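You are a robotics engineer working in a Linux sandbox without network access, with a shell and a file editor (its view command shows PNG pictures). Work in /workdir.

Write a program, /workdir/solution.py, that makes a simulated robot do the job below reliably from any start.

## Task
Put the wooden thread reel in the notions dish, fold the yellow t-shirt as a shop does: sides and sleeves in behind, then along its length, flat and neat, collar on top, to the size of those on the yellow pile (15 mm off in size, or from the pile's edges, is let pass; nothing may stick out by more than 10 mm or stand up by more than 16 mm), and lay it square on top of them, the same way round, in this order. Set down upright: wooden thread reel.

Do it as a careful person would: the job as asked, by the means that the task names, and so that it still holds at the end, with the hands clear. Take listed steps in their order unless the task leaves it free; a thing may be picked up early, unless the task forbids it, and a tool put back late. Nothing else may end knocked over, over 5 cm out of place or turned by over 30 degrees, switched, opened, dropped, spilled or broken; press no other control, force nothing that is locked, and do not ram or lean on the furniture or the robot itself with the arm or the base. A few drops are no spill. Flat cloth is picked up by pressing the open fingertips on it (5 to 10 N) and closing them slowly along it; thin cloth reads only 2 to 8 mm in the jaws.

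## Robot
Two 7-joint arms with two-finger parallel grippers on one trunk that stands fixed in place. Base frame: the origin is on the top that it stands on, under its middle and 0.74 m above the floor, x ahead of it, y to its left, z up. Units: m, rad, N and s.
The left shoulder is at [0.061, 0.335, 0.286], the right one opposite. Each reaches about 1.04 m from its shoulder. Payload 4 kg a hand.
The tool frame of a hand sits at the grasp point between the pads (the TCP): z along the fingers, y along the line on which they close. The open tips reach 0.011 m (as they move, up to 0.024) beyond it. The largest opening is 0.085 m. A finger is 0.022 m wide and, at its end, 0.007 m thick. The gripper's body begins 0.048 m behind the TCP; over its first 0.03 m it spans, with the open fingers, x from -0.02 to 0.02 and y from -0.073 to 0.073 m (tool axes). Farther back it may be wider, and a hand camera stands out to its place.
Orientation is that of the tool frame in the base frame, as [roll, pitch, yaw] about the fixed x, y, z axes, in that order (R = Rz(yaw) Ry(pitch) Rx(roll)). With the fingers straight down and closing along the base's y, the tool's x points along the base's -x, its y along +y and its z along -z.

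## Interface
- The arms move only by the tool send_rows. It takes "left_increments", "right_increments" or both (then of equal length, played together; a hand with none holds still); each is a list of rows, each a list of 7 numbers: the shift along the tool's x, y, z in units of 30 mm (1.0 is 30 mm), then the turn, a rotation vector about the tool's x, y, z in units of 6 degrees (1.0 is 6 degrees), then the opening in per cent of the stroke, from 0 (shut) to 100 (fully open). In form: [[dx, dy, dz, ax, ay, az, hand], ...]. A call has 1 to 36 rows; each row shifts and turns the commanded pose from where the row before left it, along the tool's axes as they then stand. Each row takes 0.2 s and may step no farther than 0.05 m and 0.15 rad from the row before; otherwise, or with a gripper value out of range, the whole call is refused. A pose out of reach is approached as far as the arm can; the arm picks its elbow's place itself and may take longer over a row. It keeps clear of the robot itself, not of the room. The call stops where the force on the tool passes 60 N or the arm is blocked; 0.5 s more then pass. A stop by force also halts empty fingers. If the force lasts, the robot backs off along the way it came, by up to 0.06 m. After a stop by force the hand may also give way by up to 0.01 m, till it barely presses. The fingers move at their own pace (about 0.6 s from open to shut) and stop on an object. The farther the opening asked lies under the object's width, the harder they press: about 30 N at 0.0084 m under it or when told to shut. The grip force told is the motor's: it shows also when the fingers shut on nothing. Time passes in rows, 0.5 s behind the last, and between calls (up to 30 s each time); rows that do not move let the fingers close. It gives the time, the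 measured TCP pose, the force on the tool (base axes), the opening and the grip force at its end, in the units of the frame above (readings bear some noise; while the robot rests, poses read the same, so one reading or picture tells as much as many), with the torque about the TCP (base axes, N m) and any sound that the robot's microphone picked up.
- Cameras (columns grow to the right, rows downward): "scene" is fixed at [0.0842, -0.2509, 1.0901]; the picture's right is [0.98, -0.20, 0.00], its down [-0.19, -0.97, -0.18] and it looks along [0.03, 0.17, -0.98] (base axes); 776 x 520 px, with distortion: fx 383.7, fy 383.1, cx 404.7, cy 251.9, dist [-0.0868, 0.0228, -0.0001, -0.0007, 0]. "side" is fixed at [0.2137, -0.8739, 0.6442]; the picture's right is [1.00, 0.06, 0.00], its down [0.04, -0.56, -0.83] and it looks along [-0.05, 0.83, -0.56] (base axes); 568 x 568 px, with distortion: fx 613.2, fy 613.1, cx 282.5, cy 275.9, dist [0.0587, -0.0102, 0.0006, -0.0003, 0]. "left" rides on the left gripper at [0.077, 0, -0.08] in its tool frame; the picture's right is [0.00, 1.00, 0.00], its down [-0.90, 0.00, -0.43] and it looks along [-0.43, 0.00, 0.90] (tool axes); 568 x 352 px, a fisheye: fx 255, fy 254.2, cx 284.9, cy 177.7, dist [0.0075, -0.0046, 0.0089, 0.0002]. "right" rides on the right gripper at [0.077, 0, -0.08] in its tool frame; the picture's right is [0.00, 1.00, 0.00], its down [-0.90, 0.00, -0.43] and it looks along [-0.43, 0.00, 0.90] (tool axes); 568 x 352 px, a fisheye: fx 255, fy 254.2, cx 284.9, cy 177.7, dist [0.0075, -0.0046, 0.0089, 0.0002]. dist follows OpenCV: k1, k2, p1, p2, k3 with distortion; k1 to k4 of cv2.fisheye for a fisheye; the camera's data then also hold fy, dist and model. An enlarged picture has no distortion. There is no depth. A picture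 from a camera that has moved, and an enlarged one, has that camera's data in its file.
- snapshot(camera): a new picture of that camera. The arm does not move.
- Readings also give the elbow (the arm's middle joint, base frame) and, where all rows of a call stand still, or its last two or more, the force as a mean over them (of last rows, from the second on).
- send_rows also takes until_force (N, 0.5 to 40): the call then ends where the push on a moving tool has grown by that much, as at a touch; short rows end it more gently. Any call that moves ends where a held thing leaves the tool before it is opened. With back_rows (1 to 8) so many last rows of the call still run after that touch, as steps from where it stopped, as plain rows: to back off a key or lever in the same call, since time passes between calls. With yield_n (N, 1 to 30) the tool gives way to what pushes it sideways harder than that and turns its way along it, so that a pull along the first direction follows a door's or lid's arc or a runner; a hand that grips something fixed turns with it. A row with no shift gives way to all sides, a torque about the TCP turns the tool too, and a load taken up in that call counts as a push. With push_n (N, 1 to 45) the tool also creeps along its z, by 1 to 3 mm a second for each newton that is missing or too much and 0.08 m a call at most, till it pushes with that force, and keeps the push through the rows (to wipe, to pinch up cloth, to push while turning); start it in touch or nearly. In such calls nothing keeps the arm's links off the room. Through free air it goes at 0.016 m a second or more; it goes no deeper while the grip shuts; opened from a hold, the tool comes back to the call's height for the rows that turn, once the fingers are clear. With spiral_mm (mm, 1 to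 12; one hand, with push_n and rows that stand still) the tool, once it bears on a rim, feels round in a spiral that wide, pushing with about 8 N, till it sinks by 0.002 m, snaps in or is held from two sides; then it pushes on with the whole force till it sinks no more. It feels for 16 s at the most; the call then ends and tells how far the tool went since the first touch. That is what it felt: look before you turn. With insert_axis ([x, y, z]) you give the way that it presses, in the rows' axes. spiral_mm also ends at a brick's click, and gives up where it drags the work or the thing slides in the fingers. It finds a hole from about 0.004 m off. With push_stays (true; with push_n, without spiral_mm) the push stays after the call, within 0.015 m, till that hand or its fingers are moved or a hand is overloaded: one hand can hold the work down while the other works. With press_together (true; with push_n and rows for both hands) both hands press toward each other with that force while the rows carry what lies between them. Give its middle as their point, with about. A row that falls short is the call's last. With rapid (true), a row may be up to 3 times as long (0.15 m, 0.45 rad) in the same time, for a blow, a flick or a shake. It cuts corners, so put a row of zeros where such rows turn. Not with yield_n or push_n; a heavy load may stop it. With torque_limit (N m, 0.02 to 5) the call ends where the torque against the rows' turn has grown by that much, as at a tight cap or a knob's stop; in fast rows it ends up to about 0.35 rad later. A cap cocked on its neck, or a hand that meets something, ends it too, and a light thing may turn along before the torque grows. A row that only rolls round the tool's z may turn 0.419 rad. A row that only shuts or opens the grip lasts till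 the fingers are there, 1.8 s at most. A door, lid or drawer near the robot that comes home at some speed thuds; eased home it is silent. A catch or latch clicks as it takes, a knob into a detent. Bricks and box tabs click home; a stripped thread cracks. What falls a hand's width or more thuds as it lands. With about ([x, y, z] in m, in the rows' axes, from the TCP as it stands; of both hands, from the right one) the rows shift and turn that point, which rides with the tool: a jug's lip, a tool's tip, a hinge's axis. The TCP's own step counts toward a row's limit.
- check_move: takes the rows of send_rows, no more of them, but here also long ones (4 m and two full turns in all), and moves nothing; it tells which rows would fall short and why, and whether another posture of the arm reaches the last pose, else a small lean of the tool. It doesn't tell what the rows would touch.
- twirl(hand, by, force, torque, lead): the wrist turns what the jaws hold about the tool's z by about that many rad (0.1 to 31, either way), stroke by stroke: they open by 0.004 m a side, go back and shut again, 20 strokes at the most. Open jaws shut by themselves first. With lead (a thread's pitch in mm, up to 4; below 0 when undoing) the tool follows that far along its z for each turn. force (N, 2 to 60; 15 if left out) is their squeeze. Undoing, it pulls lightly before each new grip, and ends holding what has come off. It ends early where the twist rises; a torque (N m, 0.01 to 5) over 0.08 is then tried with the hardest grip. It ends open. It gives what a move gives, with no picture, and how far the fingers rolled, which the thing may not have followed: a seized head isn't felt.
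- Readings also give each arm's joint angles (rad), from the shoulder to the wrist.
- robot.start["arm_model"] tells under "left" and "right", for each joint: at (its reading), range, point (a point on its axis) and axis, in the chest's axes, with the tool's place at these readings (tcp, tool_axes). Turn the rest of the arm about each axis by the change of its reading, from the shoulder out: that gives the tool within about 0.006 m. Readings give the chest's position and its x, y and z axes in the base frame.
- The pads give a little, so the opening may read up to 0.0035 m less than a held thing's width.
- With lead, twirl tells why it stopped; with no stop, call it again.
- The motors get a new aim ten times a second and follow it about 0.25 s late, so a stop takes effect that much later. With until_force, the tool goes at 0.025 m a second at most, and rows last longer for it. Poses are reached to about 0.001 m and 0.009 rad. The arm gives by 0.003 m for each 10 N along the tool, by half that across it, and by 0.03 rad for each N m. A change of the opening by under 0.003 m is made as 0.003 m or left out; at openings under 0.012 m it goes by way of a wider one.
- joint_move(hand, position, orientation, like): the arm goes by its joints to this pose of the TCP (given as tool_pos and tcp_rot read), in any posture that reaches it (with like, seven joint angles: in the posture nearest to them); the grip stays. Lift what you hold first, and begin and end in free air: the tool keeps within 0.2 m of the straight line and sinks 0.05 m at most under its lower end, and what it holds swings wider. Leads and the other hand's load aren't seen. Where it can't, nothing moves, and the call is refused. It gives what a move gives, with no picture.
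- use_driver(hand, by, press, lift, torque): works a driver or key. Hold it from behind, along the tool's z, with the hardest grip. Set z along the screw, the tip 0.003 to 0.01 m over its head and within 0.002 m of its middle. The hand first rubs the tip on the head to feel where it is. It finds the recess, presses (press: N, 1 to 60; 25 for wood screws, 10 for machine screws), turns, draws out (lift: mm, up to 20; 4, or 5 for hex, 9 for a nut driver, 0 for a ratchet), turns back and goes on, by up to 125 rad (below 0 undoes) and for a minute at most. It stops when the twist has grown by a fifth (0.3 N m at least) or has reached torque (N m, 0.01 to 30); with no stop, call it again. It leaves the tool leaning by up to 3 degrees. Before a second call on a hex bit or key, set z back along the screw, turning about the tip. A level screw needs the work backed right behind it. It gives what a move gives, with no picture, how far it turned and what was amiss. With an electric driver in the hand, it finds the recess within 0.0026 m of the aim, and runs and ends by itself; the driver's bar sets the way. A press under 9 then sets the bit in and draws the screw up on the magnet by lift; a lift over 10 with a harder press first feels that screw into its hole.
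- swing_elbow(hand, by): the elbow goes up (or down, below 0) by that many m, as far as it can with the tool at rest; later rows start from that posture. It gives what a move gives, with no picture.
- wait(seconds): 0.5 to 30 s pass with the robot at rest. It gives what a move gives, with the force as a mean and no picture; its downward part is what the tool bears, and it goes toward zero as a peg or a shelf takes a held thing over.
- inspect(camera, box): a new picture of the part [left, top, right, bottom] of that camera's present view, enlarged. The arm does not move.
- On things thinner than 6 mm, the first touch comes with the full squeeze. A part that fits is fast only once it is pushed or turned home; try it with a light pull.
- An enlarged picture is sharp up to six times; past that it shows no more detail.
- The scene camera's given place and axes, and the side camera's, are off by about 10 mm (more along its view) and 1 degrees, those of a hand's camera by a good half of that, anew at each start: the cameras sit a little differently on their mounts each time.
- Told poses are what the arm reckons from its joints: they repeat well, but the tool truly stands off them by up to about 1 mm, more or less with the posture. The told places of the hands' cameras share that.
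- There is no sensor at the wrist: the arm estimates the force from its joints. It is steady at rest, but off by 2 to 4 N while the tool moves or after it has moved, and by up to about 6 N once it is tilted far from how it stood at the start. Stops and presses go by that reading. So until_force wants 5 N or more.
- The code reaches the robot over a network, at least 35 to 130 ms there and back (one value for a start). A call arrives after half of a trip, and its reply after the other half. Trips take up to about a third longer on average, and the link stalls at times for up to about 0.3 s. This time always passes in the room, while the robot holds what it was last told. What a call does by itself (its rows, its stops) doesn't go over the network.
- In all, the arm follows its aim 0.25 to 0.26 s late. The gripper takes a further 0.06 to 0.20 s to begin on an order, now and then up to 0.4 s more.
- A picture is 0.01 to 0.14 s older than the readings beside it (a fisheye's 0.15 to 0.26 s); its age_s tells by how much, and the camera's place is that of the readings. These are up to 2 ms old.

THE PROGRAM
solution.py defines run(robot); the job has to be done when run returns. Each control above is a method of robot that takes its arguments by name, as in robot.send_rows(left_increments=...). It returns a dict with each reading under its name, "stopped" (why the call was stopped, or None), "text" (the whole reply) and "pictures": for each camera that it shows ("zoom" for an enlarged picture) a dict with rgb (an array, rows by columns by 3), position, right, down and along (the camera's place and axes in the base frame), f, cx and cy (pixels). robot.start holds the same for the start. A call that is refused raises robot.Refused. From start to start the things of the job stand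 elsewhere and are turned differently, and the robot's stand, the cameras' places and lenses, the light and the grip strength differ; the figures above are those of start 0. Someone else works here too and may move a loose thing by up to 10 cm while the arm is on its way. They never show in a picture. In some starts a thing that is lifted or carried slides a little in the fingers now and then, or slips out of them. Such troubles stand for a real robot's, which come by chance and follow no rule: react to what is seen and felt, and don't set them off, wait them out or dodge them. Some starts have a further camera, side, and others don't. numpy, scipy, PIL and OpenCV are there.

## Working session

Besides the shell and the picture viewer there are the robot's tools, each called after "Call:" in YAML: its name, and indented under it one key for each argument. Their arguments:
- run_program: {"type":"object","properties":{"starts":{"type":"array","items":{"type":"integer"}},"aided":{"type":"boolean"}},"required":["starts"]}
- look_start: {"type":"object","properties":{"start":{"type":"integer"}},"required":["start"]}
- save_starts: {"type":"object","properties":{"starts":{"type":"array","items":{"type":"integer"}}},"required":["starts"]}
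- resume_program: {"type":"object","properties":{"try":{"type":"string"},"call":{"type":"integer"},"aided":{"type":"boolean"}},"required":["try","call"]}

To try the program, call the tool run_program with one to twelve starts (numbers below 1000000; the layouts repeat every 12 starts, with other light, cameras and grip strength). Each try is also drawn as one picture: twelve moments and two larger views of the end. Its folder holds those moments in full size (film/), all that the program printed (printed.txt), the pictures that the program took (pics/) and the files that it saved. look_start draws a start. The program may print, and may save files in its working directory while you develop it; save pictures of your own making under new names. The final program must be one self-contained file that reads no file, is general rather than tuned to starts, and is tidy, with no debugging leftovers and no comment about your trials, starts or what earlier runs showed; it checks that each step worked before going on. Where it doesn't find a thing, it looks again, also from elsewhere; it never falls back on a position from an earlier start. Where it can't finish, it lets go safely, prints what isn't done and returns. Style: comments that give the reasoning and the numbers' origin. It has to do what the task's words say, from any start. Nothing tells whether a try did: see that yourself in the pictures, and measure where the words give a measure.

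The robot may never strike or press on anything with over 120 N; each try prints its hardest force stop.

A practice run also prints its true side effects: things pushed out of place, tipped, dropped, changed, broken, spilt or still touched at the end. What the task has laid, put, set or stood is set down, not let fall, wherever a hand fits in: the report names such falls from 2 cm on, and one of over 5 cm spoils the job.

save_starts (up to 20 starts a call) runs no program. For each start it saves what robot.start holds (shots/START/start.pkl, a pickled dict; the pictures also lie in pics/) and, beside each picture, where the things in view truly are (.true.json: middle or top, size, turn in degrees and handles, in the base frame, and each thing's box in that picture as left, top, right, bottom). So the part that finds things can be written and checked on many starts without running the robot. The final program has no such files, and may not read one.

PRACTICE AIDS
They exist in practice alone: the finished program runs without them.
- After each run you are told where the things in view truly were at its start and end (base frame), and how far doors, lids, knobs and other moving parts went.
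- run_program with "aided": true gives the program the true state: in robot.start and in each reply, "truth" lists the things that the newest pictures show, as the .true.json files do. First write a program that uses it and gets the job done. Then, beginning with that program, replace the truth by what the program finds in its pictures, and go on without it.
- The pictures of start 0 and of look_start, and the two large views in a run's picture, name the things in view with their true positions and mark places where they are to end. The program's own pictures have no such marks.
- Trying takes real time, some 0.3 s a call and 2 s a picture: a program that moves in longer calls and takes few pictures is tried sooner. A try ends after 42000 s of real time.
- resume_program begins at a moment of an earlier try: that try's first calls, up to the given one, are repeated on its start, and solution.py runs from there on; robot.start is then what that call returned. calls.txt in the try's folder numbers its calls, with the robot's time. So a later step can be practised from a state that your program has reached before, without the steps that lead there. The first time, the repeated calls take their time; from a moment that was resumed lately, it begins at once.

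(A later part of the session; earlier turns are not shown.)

```bash
cd /workdir; ls; ls runs | tail -20; wc -l src/*.py
```

```text
__pycache__
dev
pics
runs
shots
solution.py
src
start0
031_start20
031_start21
031_start22
031_start23
032_start12
032_start13
032_start14
032_start16
033_start24
033_start25
033_start26
033_start27
033_start28
033_start29
033_start30
033_start31
033_start32
033_start33
033_start34
033_start35
   44 src/a_head.py
  202 src/b_motion.py
  171 src/c_vision.py
  109 src/d_shirt.py
  156 src/e_scene.py
  111 src/f_reel.py
  613 src/g_fold.py
   81 src/h_job.py
   47 src/z_log.py
 1534 total
```

```bash
cd /workdir; cat src/g_fold.py
```

```text
# --------------------------------------------------------------------------------------------
# Handling the shirt
# --------------------------------------------------------------------------------------------

FRONT = 0.415           # the table's front edge; the right half of the table is free up to there
NEAR_LINE = 0.125       # cloth is drawn up to here: the right arm's foot reaches to x = 0.106
# The side creases run this far from the shirt's middle, at the shoulder and at the hem. They
# close in a little toward the hem, since narrow flaps spring open while the folded shirt hangs.
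CREASE_TOP, CREASE_HEM = 0.086, 0.077
HEM_SHORT = 0.004       # the hem is laid this far short of the collar's top
SPLAY = 0.2             # two hands side by side lean apart by this much each (rad)
JAW, BITE = 0.038, 0.022    # a pinch that takes in 30 mm of an edge or more leaves it curled
TABLE_END = -0.64       # a trail ends here, 0.03 m short of the table's right end
LEFT_WAITS = Aim((0.42, 0.20, 0.26), 0.0, STROKE, UPRIGHT)
LEFT_ASIDE = Aim((0.42, 0.38, 0.28), 0.0, STROKE, UPRIGHT)       # leaves the room over the pile free
RIGHT_LOOKS = Aim((0.30, -0.31, 0.34), 0.0, STROKE, UPRIGHT)
ROUNDS = 60
FIRM = 0.0018           # jaws that read less hold one flat layer, which slides out under a pull


class View:
    """The loose shirt as a hand's camera sees it on the table."""

    def __init__(self, picture, pile, z=0.005, res=0.002, below=0.26):
        self.plan = plan = Plan(picture, (-0.10, -0.70), (0.52, below), z, res)
        tint = yellowness(picture.rgb)
        level = cloth_level(plan)
        mask = (tint > level).astype(np.uint8)
        cv2.fillConvexPoly(mask, cv2.convexHull(np.round(picture.project(pile.box(0.012))).astype(np.int32)), 0)
        mask = largest(cv2.morphologyEx((plan.warp(mask * 255) > 127).astype(np.uint8), cv2.MORPH_OPEN, disc(1)))
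        # The white print on the chest belongs to the shirt, also where it lies at an edge.
        white = (plan.warp(tint) < 0.3 * level) & (plan.rgb.min(2) > 110) & (plan.x < FRONT)
        white &= cv2.morphologyEx(mask.astype(np.uint8), cv2.MORPH_CLOSE, disc(int(0.045 / res))) > 0
        white = largest(white)
        self.print_area = white.sum() * res ** 2
        if self.print_area > 2e-4:
            mask |= cv2.morphologyEx((mask | white).astype(np.uint8), cv2.MORPH_CLOSE, disc(int(0.008 / res))) > 0
        self.mask = filled(mask)
        self.cloth = plan.points(self.mask)
        rim = self.mask & (cv2.erode(self.mask.astype(np.uint8), disc(1)) == 0)
        self.outline = plan.points(rim & (plan.x < FRONT))[::3]
        self.area = self.mask.sum() * res ** 2

    def overlap(self, outside):
        """How well a shape matches the cloth on the table (common area over joint area)."""
        points = np.column_stack([self.plan.x[::3, ::3].ravel(), self.plan.y[::3, ::3].ravel()])
        on_table = points[:, 0] < FRONT
        shape, seen = (outside(points) < 0) & on_table, self.mask[::3, ::3].ravel() & on_table
        return (shape & seen).sum() / max((shape | seen).sum(), 1)

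    def miss(self, points):
        """How far these points lie from the cloth's outline, at the most."""
        return np.linalg.norm(self.outline - np.reshape(points, (-1, 1, 2)), axis=-1).min(1).max()

    def edge(self, point, out, width=0.006):
        """Where the cloth ends on the line through a point."""
        line = self.cloth[np.abs((self.cloth - point) @ left_of(out)) < width]
        if not len(line):
            raise Mishap("no cloth lies where an edge was expected")
        return point + out * ((line - point) @ out).max()

    def tip(self, way, near=None):
        """The cloth's farthest point along a way (near a place, if given), and how it points."""
        cloth = self.cloth if near is None else self.cloth[np.linalg.norm(self.cloth - near, axis=1) < 0.04]
        cloth = cloth[cloth[:, 0] < FRONT]
        if not len(cloth):
            raise Mishap("no cloth lies where a corner was expected")
        return self.pointing(cloth[(cloth @ way).argmax()])

    def pointing(self, end):
        return end, unit(end - self.cloth[np.linalg.norm(self.cloth - end, axis=1) < 0.045].mean(0))


class Outline:
    """The frame of a folded shirt: its middle line, found half way between its sides."""

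    def __init__(self, view, up, turn=True):
        if view.area < 0.003:
            raise Mishap("the shirt is not where it was folded")
        self.view, self.up, self.middle = view, up, view.cloth.mean(0)
        for _ in range(3):
            self.across = -left_of(self.up)
            self.bottom, self.top = np.percentile((view.cloth - self.middle) @ self.up, (0.1, 99.9))
            if turn:
                heights = np.linspace(self.bottom + 0.04, self.top - 0.025, 12)
                middles = np.array([self.side(1, h) + self.side(-1, h) for h in heights]) / 2
                self.middle, self.up = middles.mean(0), unit(np.polyfit(heights, middles, 1)[0])
        self.across = -left_of(self.up)
        self.bottom, self.top = np.percentile((view.cloth - self.middle) @ self.up, (0.1, 99.9))

    def own(self, points):
        return (points - self.middle) @ np.array([self.across, self.up]).T

    def side(self, sign, height):
        return self.view.edge(self.middle + height * self.up, sign * self.across)

    def width(self, height):
        return float((self.side(1, height) - self.side(-1, height)) @ self.across)

    def check(self, lengths, widths):
        """It has to lie face down and along the table, at the size that it should have by now."""
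        found = [self.width(h) for h in np.linspace(self.bottom + 0.045, self.top - 0.025, 10)]
        LOG.w('size', round(self.top - self.bottom, 3), np.round(found, 3), self.view.print_area, round(np.degrees(bearing(self.up))))  #DEV
        if not (lengths[0] < self.top - self.bottom < lengths[1] and widths[0] < min(found) and max(found) < widths[1]
                and self.view.print_area < 2e-4 and self.up[1] > 0.9):
            raise Mishap("a fold has not come out to size")


class Stack:
    """The shirt as it lies on the pile, from pictures of several sides, in the pile's frame."""

    def __init__(self, pictures, pile):
        low, high, res = pile.middle - 0.19, pile.middle + 0.19, 0.0015
        plans = [Plan(picture, low, high, Pile.TOP + 0.01, res) for picture in pictures]
        own = pile.own(np.dstack([plans[0].x, plans[0].y]))
        masks = [[plan.warp(m.astype(np.uint8) * 255) > 127 for m in garments(plan.picture)] for plan in plans]
        # What is cloth in all pictures at the level of the shirt's edges gives its outline.
        cloth = own[largest(np.all([yellow for yellow, _ in masks], 0))]
        half = np.array([Pile.WIDTH, Pile.LENGTH]) / 2
        self.overhang = np.concatenate([np.percentile(s * cloth, 99.9, 0) - half for s in (1, -1)]) if len(cloth) else np.ones(4)
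        white = own[largest(np.all([white for _, white in masks], 0) & (np.abs(own) < half).all(-1))]
        self.print = white.mean(0) if len(white) * res ** 2 > 5e-4 else None
        heights, sure = relief(pictures, low, high, np.arange(0.03, 0.105, 0.003), res)
        sure &= (np.abs(own) < half - 0.008).all(-1) & ~np.any([white for _, white in masks], 0)
        self.places, self.heights = own[sure], heights[sure]
        self.median, self.top = np.percentile(self.heights, (50, 99.7)) if sure.any() else (0.0, 1.0)

    def peaks(self, level):
        """Up to four spots that stand over a level, drawn in so that both fingertips land on the shirt."""
        spots, left = [], self.heights > level
        while left.sum() > 30 and len(spots) < 4:
            peak = self.places[left][self.heights[left].argmax()]
            spots.append(np.clip(peak, (-0.06, -0.078), (0.06, 0.078)))
            left &= np.linalg.norm(self.places - peak, axis=1) > 0.035
        return spots

    def neat(self):
        return (self.print is not None and np.abs(self.print - (0.0, -0.038)).max() < 0.025
                and self.overhang.max() < 0.02 and Pile.TOP + 0.008 < self.median and self.top < Pile.TOP + 0.036)


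class Tailor:
    """Spreads the shirt, folds it and lays it on the pile."""

    def __init__(self, arms, eyes, pile):
        self.arms, self.eyes, self.pile = arms, eyes, pile
        self.left, self.right = arms.left, arms.right
        self.held = []      # the places where the cloth was last held
        self.rounds = 0

    # ---- small steps

    def holds(self, hand):
        """Empty jaws read 0, one layer of cloth reads about 1 mm."""
        return hand.aim.gap == 0 and self.arms.gap(hand) > 0.0005

    def carry(self, *legs, **options):
        self.arms.must(*legs, **options)
        if not all(self.holds(h) for h in (self.left, self.right) if h in legs[-1]):
            raise Mishap("the cloth is no longer in the fingers")

    def grip(self, hand, point, out, heading=None):
        """A level pinch about a point, with the jaws closing along `out`."""
        if heading is None:
            heading = hand.heading_for(at(point, 0), bearing(out))
        return hand.level_grip(at(point, 0), heading)

    def pinch(self, aims, inward, gap=JAW, floor=0.0, firm=FIRM):
        """Press the open fingertips on the cloth and close them slowly. The arm gives 0.3 mm for
        each newton, so an order 1.5 mm under the surface presses with 5 to 10 N. A hand that gets
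        no firm hold tries again a little farther inward."""
        def low(aim, above, opening, aside=0.0):
            along, across = (abs(aim.lean @ ray(aim.heading + turn)) for turn in (0, np.pi / 2))
            corner = 0.011 * np.sin(along) + (opening / 2 + 0.007) * np.sin(across)    # fingers are 22 x 7 mm
            return at(aim.pos[:2] + aside * ray(aim.heading),
                      floor + above + (tip_reach(opening) - TIPS) * np.cos(np.linalg.norm(aim.lean)) + corner)

        hands, self.held = list(aims), [a.pos[:2] for a in aims.values()]
        approach = [{h: Aim(low(a, 0.075, gap), a.heading, gap, a.lean) for h, a in aims.items()}]
        for _ in range(3):
            self.arms.must(*approach, {h: Aim(low(a, 0.025, gap)) for h, a in aims.items()},
                           {**{h: Aim(low(a, -0.0015, gap)) for h, a in aims.items()}, "speed": 0.05}, checked=True)
            # The rows sway by a millimetre, since a row that only shuts the grip lasts up to 1.8 s.
            self.arms.must(*[{h: Aim(low(a, -0.0015, gap * f, aside), gap=gap * f) for h, a in aims.items()}
                             for f, aside in ((0.8, 0.0013), (0.6, 0), (0.4, -0.0013), (0.2, 0), (0, 0.0013), (0, 0))])
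            aims = {h: Aim(a.pos + at(inward[h] * 0.005, 0), a.heading, None, a.lean) for h, a in aims.items() if self.arms.gap(h) < firm}
            if not aims:
                return self.tighten(hands)
            LOG.w('REPINCH', [self.arms.gap(h) for h in aims])  #DEV
            approach = [{**{h: Aim(h.aim.pos + 0.003 * UP, gap=gap) for h in aims}, "time": 0.6}]
        raise Mishap("the fingers get no firm hold of the cloth")

    def tighten(self, hands):
        """Thick cloth gives way after the first touch and leaves the grip slack, and under 7 N it
        slides out. An order just under the cloth's width, and a new one to shut, take that up."""
        for order in (0.0034, 0.0034, 0.001):
            slack = [h for h in hands if self.arms.reply[h.name + "_grasp_force"] < 10 and self.arms.gap(h) > 0.004]
            if slack:
                was = [(self.arms.gap(h), self.arms.reply[h.name + "_grasp_force"]) for h in slack]  #DEV
                self.arms.must(*[{h: Aim(h.aim.pos + at(aside * ray(h.aim.heading), 0), gap=gap) for h in slack}
                                 for gap, aside in ((order, 0.0013), (order, 0), (0, -0.0013), (0, 0))])
                LOG.w('TIGHT', order, was, [(self.arms.gap(h), self.arms.reply[h.name + "_grasp_force"]) for h in slack])  #DEV

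    def release(self, ways, sweep, opening=0.026):
        """Open a little and slide off along the cloth's way, which strokes the pinched edge flat."""
        self.held = [h.aim.pos[:2] for h in ways]
        self.arms.must({**{h: Aim(h.aim.pos + at(w * 0.004, 0), gap=opening) for h, w in ways.items()}, "time": 0.6},
                       {**{h: Aim(h.aim.pos + at(w * sweep, 0)) for h, w in ways.items()}, "speed": 0.08},
                       {h: Aim(h.aim.pos + at(w * sweep, 0.06)) for h, w in ways.items()})

    def look(self, z=0.005, res=0.002):
        """Both hands go clear, and the right one looks down on the working place."""
        self.arms.go({h: Aim(at(h.aim.pos, max(0.12, h.aim.pos[2]))) for h in (self.left, self.right)},
                     {self.left: LEFT_WAITS, self.right: RIGHT_LOOKS})
        self.arms.settle(self.left)
        self.arms.settle(self.right)
        view = View(self.eyes.take(self.right), self.pile, z, res)
        LOG.view(view)  #DEV
        return view

    def clear_of_pile(self, low_x, high_x):
        """The y up to which the table is free between two x."""
        rim = self.pile.rim(0.008)
        return rim[(rim[:, 0] > low_x) & (rim[:, 0] < high_x), 1].min(initial=0.03)

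    # ---- spreading

    def outermost(self, view):
        """The tip that lies farthest from where the cloth was last held. Offsets along x count half
        as much again, which finds a corner of a blunt end: held by its middle line, the shirt
        would close like a book."""
        cloth = view.cloth[(view.cloth[:, 0] < FRONT) & (np.linalg.norm(view.cloth - self.right.shoulder[:2], axis=1) > 0.14)]
        if not len(cloth):
            raise Mishap("no cloth lies within reach")
        held = self.held or [cloth.mean(0)]
        along, off = unit(held[-1] - held[0]), cloth - held[0]
        off -= np.clip(off @ along, 0, (held[-1] - held[0]) @ along)[:, None] * along
        return view.pointing(cloth[np.linalg.norm(off * (1.5, 1), axis=1).argmax()])

    def hem_corner(self, view, lie):
        """A corner of the hem that shows as a tip of the outline, or None."""
        for side in sorted((1, -1), key=lambda s: view.miss(lie.place([(0.137 * s, -0.39)]))):
            corner, out = lie.pointer((0.137 * side, -0.39), (0.7 * side, -0.7))
            if view.miss(corner) < 0.05 and corner[0] < FRONT:
                end, out = view.tip(out, view.outline[np.linalg.norm(view.outline - corner, axis=1).argmin()])
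                if ((view.cloth - end) @ out).max() < 0.01:
                    return end, out
        return None

    def pinch_tips(self, view, tips):
        aims = {h: self.grip(h, end - 0.016 * out, left_of(out)) for h, (end, out) in tips.items()}
        LOG.mark(view, aims, LOG.lie)  #DEV
        self.pinch(aims, {h: -out for h, (_, out) in tips.items()}, 0.045)

    def trail(self, start=-0.05, end=TABLE_END):
        """Let the shirt hang from the right hand and draw it out along the table, faster than the
        hand sinks. Its lowest point ends farthest from the hand: a corner of the hem or a sleeve."""
< truncated lines 260-367 >
...f the far side's crease and lay the shirt by them. That turns the
        shirt over, and the side beyond the crease comes to lie folded on top."""
        shoulder = view.edge(lie.spread((CREASE_TOP * side, -0.06)), lie.up) - 0.02 * lie.up
        hem = view.edge(lie.spread((CREASE_HEM * side, -0.33)), -lie.up) + 0.014 * lie.up
        aims = {self.left: self.grip(self.left, hem, lie.across, bearing(lie.up)),
                self.right: self.grip(self.right, shoulder, lie.across, bearing(lie.up))}
        LOG.mark(view, aims, lie)  #DEV
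        self.pinch(aims, {self.left: lie.up, self.right: -lie.up}, 0.04)
        self.hang_and_lay(0.338)

    # ---- folding

    def fold_far_side(self, view, lie, side):
        """Take the far sleeve and the hem's corner, draw the shirt to the front of the table,
        and fold that side over at the pile's width from the first crease."""
        left, right = self.left, self.right
        out, along = lie.normal, left_of(lie.normal)
        corner = view.tip(out + along, lie.spread((0.13 * side, -0.38)))[0]
        points = {left: view.edge(corner - 0.018 * along - 0.03 * out, out, 0.004) - BITE * out,
                  right: view.edge(lie.spread((0.15 * side, -0.145)), out, 0.004) - BITE * out}
        widths = {h: 2 * np.interp(lie.own(p)[1], (-0.39, -0.03), (CREASE_HEM, CREASE_TOP)) for h, p in points.items()}
        flaps = {h: (p - view.edge(p, -out, 0.02)) @ out - widths[h] - 0.003 for h, p in points.items()}
        aims = {h: self.grip(h, p + out * JAW / 2, out, bearing(-along)) for h, p in points.items()}
        LOG.mark(view, aims, lie); LOG.w('flaps', list(flaps.values()))  #DEV
        self.pinch(aims, {h: -out for h in aims}, firm=0.001)
        y = min(self.clear_of_pile(0.2, FRONT) - 0.04, -0.09)
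        span = (points[left] - points[right]) @ along + 0.004
        ends = {h: np.array([0.305 + widths[h] / 2 + flaps[h], y - span * (h is right)]) for h in points}
        arc = [{**{h: Aim(at(ends[h] + X_AXIS * (flaps[h] - 0.003) * (np.cos(a) - 1), 0.014 + 0.7 * flaps[h] * np.sin(a)))
                   for h in ends}, "speed": 0.15} for a in np.radians(np.arange(30, 181, 30))]
        self.carry({h: Aim(at(h.aim.pos, 0.015)) for h in ends},
                   {**{h: Aim(at(ends[h], 0.015), -np.pi / 2) for h in ends}, "speed": 0.12}, *arc)
        self.release({h: -X_AXIS for h in ends}, 0.031)

    def fold_length(self):
        """Take the hem's corners, draw the strip up to the pile (the left arm does not reach the
        collar where it lies), and fold the hem over onto the shoulders. The sleeves stay flat."""
        left, right = self.left, self.right
        view = self.look(0.008, 0.001)
        strip = Outline(view, Y_AXIS)
        strip.check((0.36, 0.40), (0.145, 0.19))
        out, along = strip.across, strip.up
        points = {h: view.edge(strip.side(sign, strip.top - 0.025) - sign * 0.017 * out, along, 0.004) - BITE * along
                  for h, sign in ((left, -1), (right, 1))}
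        # The cameras face away from each other, so the hands fit side by side.
        aims = {h: Aim(at(points[h] + along * JAW / 2, 0), bearing(out) - np.pi * (h is left), None, -0.05 * sign * out)
                for h, sign in ((left, -1), (right, 1))}
        LOG.mark(view, aims)  #DEV
        self.arms.must({left: Aim((0.24, 0.02, 0.2), -np.pi / 2), right: Aim((0.40, -0.2, 0.2))},
                {left: Aim((0.23, -0.06, 0.12), -np.pi, JAW, (0.05, 0))})
        self.pinch(aims, {h: -along for h in aims}, firm=0.001)
        # The strip follows the hands like a board, so they keep their places to each other.
        places = {h: strip.own(p) - (0, strip.top - BITE) for h, p in points.items()}

        def both(middle, z, tip=0.0, speed=0.15):
            return {left: Aim(at(middle + places[left], z), -np.pi, None, (0.1, -tip)),
                    right: Aim(at(middle + places[right], z), 0.0, None, (-0.1, -tip)), "speed": speed}

        fold = np.array([0.305, self.clear_of_pile(0.2, 0.4) - 0.035])
        self.carry({h: Aim(at(h.aim.pos, 0.04)) for h in places},
                   both(fold + 0.04 * Y_AXIS, 0.085), both(fold + 0.18 * Y_AXIS, 0.075),
                   both(fold + 0.14 * Y_AXIS, 0.12), both(fold + 0.01 * Y_AXIS, 0.15))
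        # From here the right camera sees where the collar has come to lie.
        view = View(self.eyes.take(right), self.pile, 0.006, 0.001, below=fold[1] - 0.09)
        collar = Outline(view, Y_AXIS, turn=False)
        shoulders = (collar.side(1, collar.bottom + 0.055) + collar.side(-1, collar.bottom + 0.055)) / 2
        LOG.view(view); LOG.w('collar', shoulders, fold)  #DEV
        if np.linalg.norm(shoulders - (fold - 0.145 * Y_AXIS)) > 0.05:
            raise Mishap("the strip did not follow the hands")
        hem = shoulders + (HEM_SHORT + BITE - 0.055) * Y_AXIS
        places = {h: p * (1, -1) for h, p in places.items()}
        self.carry(both(hem + 0.075 * Y_AXIS, 0.09, 0.35), both(hem, 0.024, 0.4))
        self.release({h: -Y_AXIS for h in places}, 0.03)
        self.arms.must({left: Aim((0.26, -0.05, 0.2), -np.pi / 2)})

    def lay_on_pile(self):
        """Take the folded shirt by its fold, where the outer layer wraps all others, let it hang,
        and lay it on the pile from the collar's end outward. That turns it collar up."""
        left, right, pile = self.left, self.right, self.pile
        view = self.look(0.015, 0.001)
        packet = Outline(view, Y_AXIS)
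        packet.check((0.175, 0.215), (0.155, 0.195))
        out, along = packet.across, packet.up
        points = {h: view.edge(packet.side(sign, packet.top - 0.035) - sign * 0.018 * out, along, 0.004) - 0.024 * along
                  for h, sign in ((left, 1), (right, -1))}
        aims = {h: Aim(at(points[h] + along * JAW / 2, 0), bearing(out), None, -SPLAY * sign * out)
                for h, sign in ((left, 1), (right, -1))}
        LOG.mark(view, aims)  #DEV
        self.arms.must({right: Aim(at(points[right] - 0.03 * out, 0.16), 0.0, JAW, (SPLAY, 0)),
                 left: Aim(at(points[left] + 0.05 * out, 0.14), 0.0, JAW, (-SPLAY, 0))})
        self.pinch(aims, {h: -along for h in aims}, floor=0.002, firm=0.0035)
        half = np.linalg.norm(points[left] - points[right]) / 2

        def both(middle, z, turn, tip, speed):
            e = ray(turn)
            return {left: Aim(at(middle + half * e, z), turn, None, tip * left_of(e) - 0.17 * e),
                    right: Aim(at(middle - half * e, z), turn, None, tip * left_of(e) + 0.3 * e), "speed": speed}

        start, first = (left.aim.pos + right.aim.pos)[:2] / 2, bearing(points[left] - points[right])
        last, near = bearing(pile.across), pile.place((-0.004, pile.LENGTH / 2 - 0.002))
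        knee = start + along * ((near - start) @ pile.across) / (along @ pile.across)
        self.carry({h: Aim(at(h.aim.pos, 0.04)) for h in aims}, both(start, 0.10, first, 0.2, 0.18))
        # The flaps creep open while the shirt hangs free. So it is drawn through the turn with its
        # end on the table, lifted for a moment at the pile's collar end, and laid in an arc.
        turn = [both((1 - t) ** 2 * start + 2 * t * (1 - t) * knee + t * t * near, z, first + (last - first) * part, tip, 0.2)
                for t, z, part, tip in ((0.2, 0.125, 0.15, 0.3), (0.4, 0.14, 0.38, 0.4), (0.6, 0.155, 0.65, 0.5),
                                        (0.8, 0.175, 0.92, 0.6), (0.92, 0.2, 1, 0.65), (1.02, 0.236, 1, 0.65))]
        arc = [both(near - d * pile.up, pile.TOP + z, last, tip, 0.2)
               for d, z, tip in ((0.01, 0.17, 0.65), (0.045, 0.163, 0.65), (0.08, 0.152, 0.65), (0.115, 0.132, 0.65),
                                 (0.144, 0.103, 0.7), (0.165, 0.068, 0.75), (0.178, 0.04, 0.8), (0.18, 0.02, 0.8))]
        self.carry(*turn, *arc)
        self.arms.must({**{h: Aim(h.aim.pos - at(pile.up * 0.003, 0), gap=0.022) for h in aims}, "time": 0.6},
                       {**{h: Aim(h.aim.pos + at(-pile.up * 0.035, 0.012)) for h in aims}, "speed": 0.06},
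                       {h: Aim(h.aim.pos + at(-pile.up * 0.06, 0.08)) for h in aims})

    def pat(self, spots):
        """Press the laid shirt flat at these spots of the pile, with 5 to 15 N."""
        right, pile = self.right, self.pile
        legs = []
        for spot in pile.place(spots):
            legs += [{right: Aim(at(spot, pile.TOP + 0.045), bearing(-pile.up), 0.03, UPRIGHT)},
                     {right: Aim(at(spot, pile.TOP + 0.007)), "speed": 0.1}, {right: Aim(at(spot, pile.TOP + 0.005))},
                     {right: Aim(at(spot, pile.TOP + 0.045))}]
        self.arms.must({right: Aim(at(pile.place(spots[0]), 0.13), bearing(-pile.up), 0.03, UPRIGHT)}, *legs)

    # ---- the way from a heap to a strip

    def near_side_folded(self, lie, slack):
        crease = lie.depth(lie.spread([(0, -0.03), (0, -0.39)]))
        return lie.match > 0.9 and np.abs(crease - (CREASE_TOP + 0.002, CREASE_HEM + 0.004)).max() < slack

    def spread_anew(self, view, lie):
        """Lay the shirt by a corner of the hem in the left hand and the opposite sleeve in the right."""
        left, right = self.left, self.right
        if lie and lie.match > 0.87 and lie.up[0] < -0.85:       # it lies by both sleeves, so both places lie open
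            LOG.step('diagonal')  #DEV
            corner = lie.place([(0.137 * np.sign(lie.across[1]), -0.39)])[0]
            self.pinch_tips(view, {left: view.tip(unit(left_of(-lie.up) - lie.up), corner), right: view.tip(-Y_AXIS)})
            return self.lay_across()
        corner = lie and self.hem_corner(view, lie)
        if np.linalg.norm(view.cloth - view.cloth.mean(0), axis=1).max() < 0.165:      # a heap: draw it out first
            LOG.step('heap')  #DEV
            self.pinch_tips(view, {right: self.outermost(view)})
            self.trail()
            self.let_go(right)
        elif corner or len(self.held) == 2:     # what hung lowest between two hands is mostly a corner of the hem
            LOG.step('Vknown' if corner else 'vapex')  #DEV
            self.lay_from_hem(view, corner or self.outermost(view))
        else:
            LOG.step('trail')  #DEV
            self.lay_from_tip(view, self.outermost(view))

    def make_strip(self):
        """Work on the shirt until both sides are folded in behind. Each round begins with a look,
        and takes the shortest way on from how the shirt lies."""
        holds = 0       # rounds in a row that held the shirt by a side; too many show a hidden fold
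        while self.rounds < ROUNDS:
            self.rounds += 1
            LOG.limit(self)  #DEV
            view = self.find_shirt()
            lie = fit_lie(view) if view.area > 0.048 else None
            LOG.w('lie', view.area, view.print_area, lie and (lie.match, lie.values.round(3))); LOG.lie = lie  #DEV
            lie = lie if lie and lie.match > 0.815 else None
            far, hold = (self.far_side(view, lie), self.side_hold(view, lie)) if lie and holds < 7 else (0, None)
            holds = holds + 1 if far or hold is not None else 0
            try:
                if far and self.near_side_folded(lie, 0.008 + 0.001 * holds) and view.print_area < 2e-4:
                    LOG.step('far')  #DEV
                    return self.fold_far_side(view, lie, far)
                if far:
                    LOG.step('crease')  #DEV
                    self.lay_by_crease(view, lie, far)
                elif hold is not None:
                    LOG.step('side')  #DEV
                    self.lay_by_side(view, lie, hold)
                else:
                    self.spread_anew(view, lie)
            except Mishap as mishap:
                LOG.step(f'MISHAP {mishap}')  #DEV
                holds += 2
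                self.put_down()
        raise GiveUp("the shirt could not be folded")

    def find_shirt(self):
        """A view of the shirt on the table. If there is none, it may have fallen on the pile."""
        for vantage in ((0.30, -0.55, 0.36), (0.30, -0.05, 0.38), None):
            view = self.look()
            if view.area < 0.004 and vantage:
                view = View(self.eyes.tour(self.right, [Aim(vantage)])[0], self.pile)
                if view.area < 0.004 and self.survey().median > Pile.TOP + 0.006:
                    self.take_off()
            if view.area > 0.004:
                return view
        raise GiveUp("the shirt was not found on the table")

    # ---- on the pile

    def survey(self):
        self.arms.go({self.left: LEFT_ASIDE})
        return Stack(self.eyes.circle(self.right, self.pile), self.pile)

    def flatten(self):
        """Pat the sides, where the creases spring up, and then what still stands high. True if the
        shirt then lies as it should."""
        self.arms.must({self.left: LEFT_ASIDE})
        LOG.survey(self, 'laid')  #DEV
        spots = [(u, v) for v in (0.05, 0.01, -0.03, -0.065) for u in (-0.06, 0.06)]
        for _ in range(3):
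            self.pat(spots)
            stack = self.survey()
            LOG.stack(self, stack)  #DEV
            spots = stack.peaks(Pile.TOP + 0.027)
            if not spots:
                break
        return stack.neat()

    def take_off(self):
        """Draw the shirt off the pile by a shoulder and lay it out on the table again."""
        right, pile = self.right, self.pile
        aim = self.grip(right, pile.place((-0.055, 0.06)), pile.across)
        try:
            self.arms.must({right: Aim(at(aim.pos, 0.2))})
            self.pinch({right: aim}, {right: unit(pile.middle - aim.pos[:2])}, 0.045, pile.TOP + 0.002)
            self.carry({right: Aim(at(aim.pos, 0.3))})
            self.trail()
        except Mishap:
            return self.put_down()
        self.let_go(right)

    def put_down(self):
        """After a mishap, lay what is still held on the free part of the table, and open."""
        left, right = hands = self.left, self.right
        holding = [h for h in hands if self.holds(h)]
        keeper = holding[-1] if holding and max(h.aim.pos[2] for h in holding) > 0.03 else None
        others = [h for h in hands if h is not keeper]
        self.arms.go({**{h: Aim(h.aim.pos + 0.003 * UP, gap=0.04) for h in others}, "time": 0.6},
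                     {h: Aim(h.aim.pos + 0.08 * UP) for h in others})
        if keeper is right:
            self.arms.go({left: LEFT_WAITS})
            self.arms.go({right: Aim(at(right.aim.pos, 0.3))}, {right: Aim((0.30, -0.15, 0.5), 0.0, None, UPRIGHT)},
                         {right: Aim((0.31, -0.64, 0.06))})
        elif keeper is left:
            self.arms.go({right: Aim((0.30, -0.62, 0.3), 0.0, STROKE, UPRIGHT)})
            self.arms.go({left: Aim(at(left.aim.pos, 0.3))}, {left: Aim((0.29, -0.28, 0.42), -np.pi / 2, None, UPRIGHT)},
                         {left: Aim((0.29, -0.12, 0.07))})
        if keeper:
            self.let_go(keeper)
```

```bash
cd /workdir; sed -n 255,372p src/g_fold.py
```

```text
        self.pinch(aims, {h: -out for h, (_, out) in tips.items()}, 0.045)

    def trail(self, start=-0.05, end=TABLE_END):
        """Let the shirt hang from the right hand and draw it out along the table, faster than the
        hand sinks. Its lowest point ends farthest from the hand: a corner of the hem or a sleeve."""
        right, way = self.right, np.sign(end - start)
        self.carry({right: Aim(at(right.aim.pos, max(right.aim.pos[2], 0.12)))},
                   {right: Aim((0.31, start + 0.11 * way, 0.42), 0.0, None, UPRIGHT)}, {right: Aim((0.31, start, 0.52))},
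                   {right: Aim(), "time": 0.4})
        self.carry({right: Aim((0.31, start + 0.17 * way, 0.42))}, {right: Aim((0.31, end, 0.06))})
        self.held = [right.aim.pos[:2]]

    def let_go(self, hand):
        self.held = [hand.aim.pos[:2]]
        self.arms.go({hand: Aim(hand.aim.pos - 0.04 * UP)}, {hand: Aim(gap=0.04), "time": 0.4},
                     {hand: Aim(hand.aim.pos + 0.03 * UP, gap=0.06), "time": 0.4})

    def lay_from_tip(self, view, tip):
        """Trail the shirt from a tip, take the far end with the left hand, and lay it across."""
        left = self.left
        self.pinch_tips(view, {self.right: tip})
        self.trail()
        LOG.step('across')  #DEV
        self.arms.must({left: Aim((0.31, -0.14, 0.28), 0.0, STROKE, UPRIGHT)})
        view = View(self.eyes.take(left), self.pile)
        LOG.view(view)  #DEV
        self.pinch_tips(view, {left: self.outermost(view)})
        self.lay_across()

    def lay_from_hem(self, view, tip):
        """Trail the shirt the other way, so that this tip, taken for a corner of the hem, passes to
        the left hand. The far end is then the opposite shoulder or sleeve."""
        right = self.right
        self.pinch_tips(view, {right: tip})
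        self.trail(TABLE_END, min(self.clear_of_pile(0.22, FRONT) - 0.05, -0.08))
        self.let_go(right)
        LOG.step('across')  #DEV
        view = self.look()
        self.pinch_tips(view, {self.left: view.tip(Y_AXIS), right: self.outermost(view)})
        self.lay_across()

    def lay_across(self):
        """Held by two opposite corners, the shirt hangs in two flat halves, and is laid so, folded
        along its diagonal. A light pull measures the span and draws out tangles."""
        left, right = self.left, self.right
        span = np.linalg.norm((left.aim.pos - right.aim.pos)[:2])

        def both(x, z, span, skew=0.0):
            return {left: Aim((x + skew, -0.13, z), -np.pi / 2, None, UPRIGHT),
                    right: Aim((x - skew, -0.13 - span, z), -np.pi / 2, None, UPRIGHT)}

        self.carry(both(0.40, 0.25, span - 0.02), both(0.47, 0.28, span - 0.02))
        self.arms.go(both(0.47, 0.28, 0.50), until_force=5)
        span = np.linalg.norm(left.aim.pos - right.aim.pos) - 0.02
        LOG.w('span', span)  #DEV
        self.carry(both(0.47, 0.12, span), {**both(0.135, 0.03, span, 0.03), "speed": 0.2}, checked=True)
        self.release({left: -X_AXIS, right: -X_AXIS}, 0.012, 0.035)

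    def side_hold(self, view, lie):
        """A point of a shoulder's seam and the hem's corner under it that both lie free, the corner
        toward the left hand (in the shirt's own frame), or None."""
        for u, side in product((0.122, 0.088, 0.155, 0.06), (1, -1)):
            own = np.array([(u * side, np.interp(u, *HALF_SHIRT[2:5].T) - 0.008), (0.132 * side, -0.385)])
            shoulder, corner = points = lie.place(own)
            beneath = np.where(lie.depth(lie.spread(own))[:, None] < 0, lie.own(points), lie.own(lie.mirrored(points)))
            free = (outside_by(SHIRT, beneath) > 0.018) | (np.linalg.norm(beneath - own, axis=1) < 0.075)
            if (free.all() and view.miss(shoulder) < 0.022 and view.miss(corner) < 0.033
                    and points[:, 0].max() < FRONT - 0.005 and (corner - shoulder)[1] > 0.15):
                return own
        return None

    def hang_and_lay(self, span):
        """Hang the shirt in front of the table by its side, hem in the left hand, and draw it over
        the edge toward the robot. The edge smooths it, and the face that looked outward ends on top."""
        left, right = self.left, self.right
        along = ray(np.radians(100))     # a slant keeps the right hand off its own arm's foot
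        out = -left_of(along)
        y = min(self.clear_of_pile(0.05, FRONT) - 0.04, -0.11)
        ends = {left: np.array([NEAR_LINE, -0.33]) + along * (y + 0.33) / along[1]}
        ends[right] = ends[left] - along * span
        self.carry({h: Aim(at(h.aim.pos, 0.04)) for h in ends},
                   {h: Aim((0.47, y - span * (h is right), 0.27), -np.pi / 2, None, UPRIGHT) for h in ends},
                   {h: Aim((0.48, y - span * (h is right), 0.09)) for h in ends})
        LOG.side(self)  #DEV
        self.carry({**{h: Aim(at(ends[h] + out * 0.16, 0.04)) for h in ends}, "speed": 0.2},
                   {**{h: Aim(at(ends[h], 0.012), np.radians(-80)) for h in ends}, "speed": 0.15})
        self.release({h: -out for h in ends}, 0.016, 0.03)

    def lay_by_side(self, view, lie, hold):
        """Hold a shoulder and the hem's corner under it: so the shirt falls open."""
        side = np.sign(hold[1, 0])
        shoulder, out = lie.pointer(hold[0], (0.45 * side, 0.89))
        corner, corner_out = lie.pointer(hold[1], (0.7 * side, -0.7))
        top = view.edge(shoulder, out)
        if np.linalg.norm(top - shoulder) > 0.05:
            raise Mishap("the shoulder does not lie at the cloth's edge")
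        hem, hem_out = view.tip(corner_out, corner)
        aims = {self.left: self.grip(self.left, hem - 0.018 * hem_out, left_of(hem_out)),
                self.right: self.grip(self.right, top - 0.017 * out, left_of(out))}
        LOG.mark(view, aims, lie)  #DEV
        self.pinch(aims, {self.left: -hem_out, self.right: -out}, 0.042)
        self.hang_and_lay(np.linalg.norm(hold[0] - hold[1]) - 0.02)

    def far_side(self, view, lie):
        """The side of the shirt that lies open and away from the robot, fit for a crease, or 0."""
        side = np.sign(lie.across[0])
        line = lie.spread([(CREASE_TOP * side, -0.025), (CREASE_HEM * side, -0.39)])
        clear = lie.depth(line).min() > 0.06 and lie.layers(line)[1].min() > 0.015
        shown = view.miss(line[0]) < 0.045 and view.miss([line[1], lie.spread((0.12 * side, -0.39))]) < 0.028
        return side if clear and shown and line[:, 0].max() < FRONT - 0.02 and lie.up[1] < -0.8 else 0

    def lay_by_crease(self, view, lie, side):
        """Pinch up both ends of the far side's crease and lay the shirt by them. That turns the
        shirt over, and the side beyond the crease comes to lie folded on top."""
        shoulder = view.edge(lie.spread((CREASE_TOP * side, -0.06)), lie.up) - 0.02 * lie.up
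        hem = view.edge(lie.spread((CREASE_HEM * side, -0.33)), -lie.up) + 0.014 * lie.up
        aims = {self.left: self.grip(self.left, hem, lie.across, bearing(lie.up)),
                self.right: self.grip(self.right, shoulder, lie.across, bearing(lie.up))}
```

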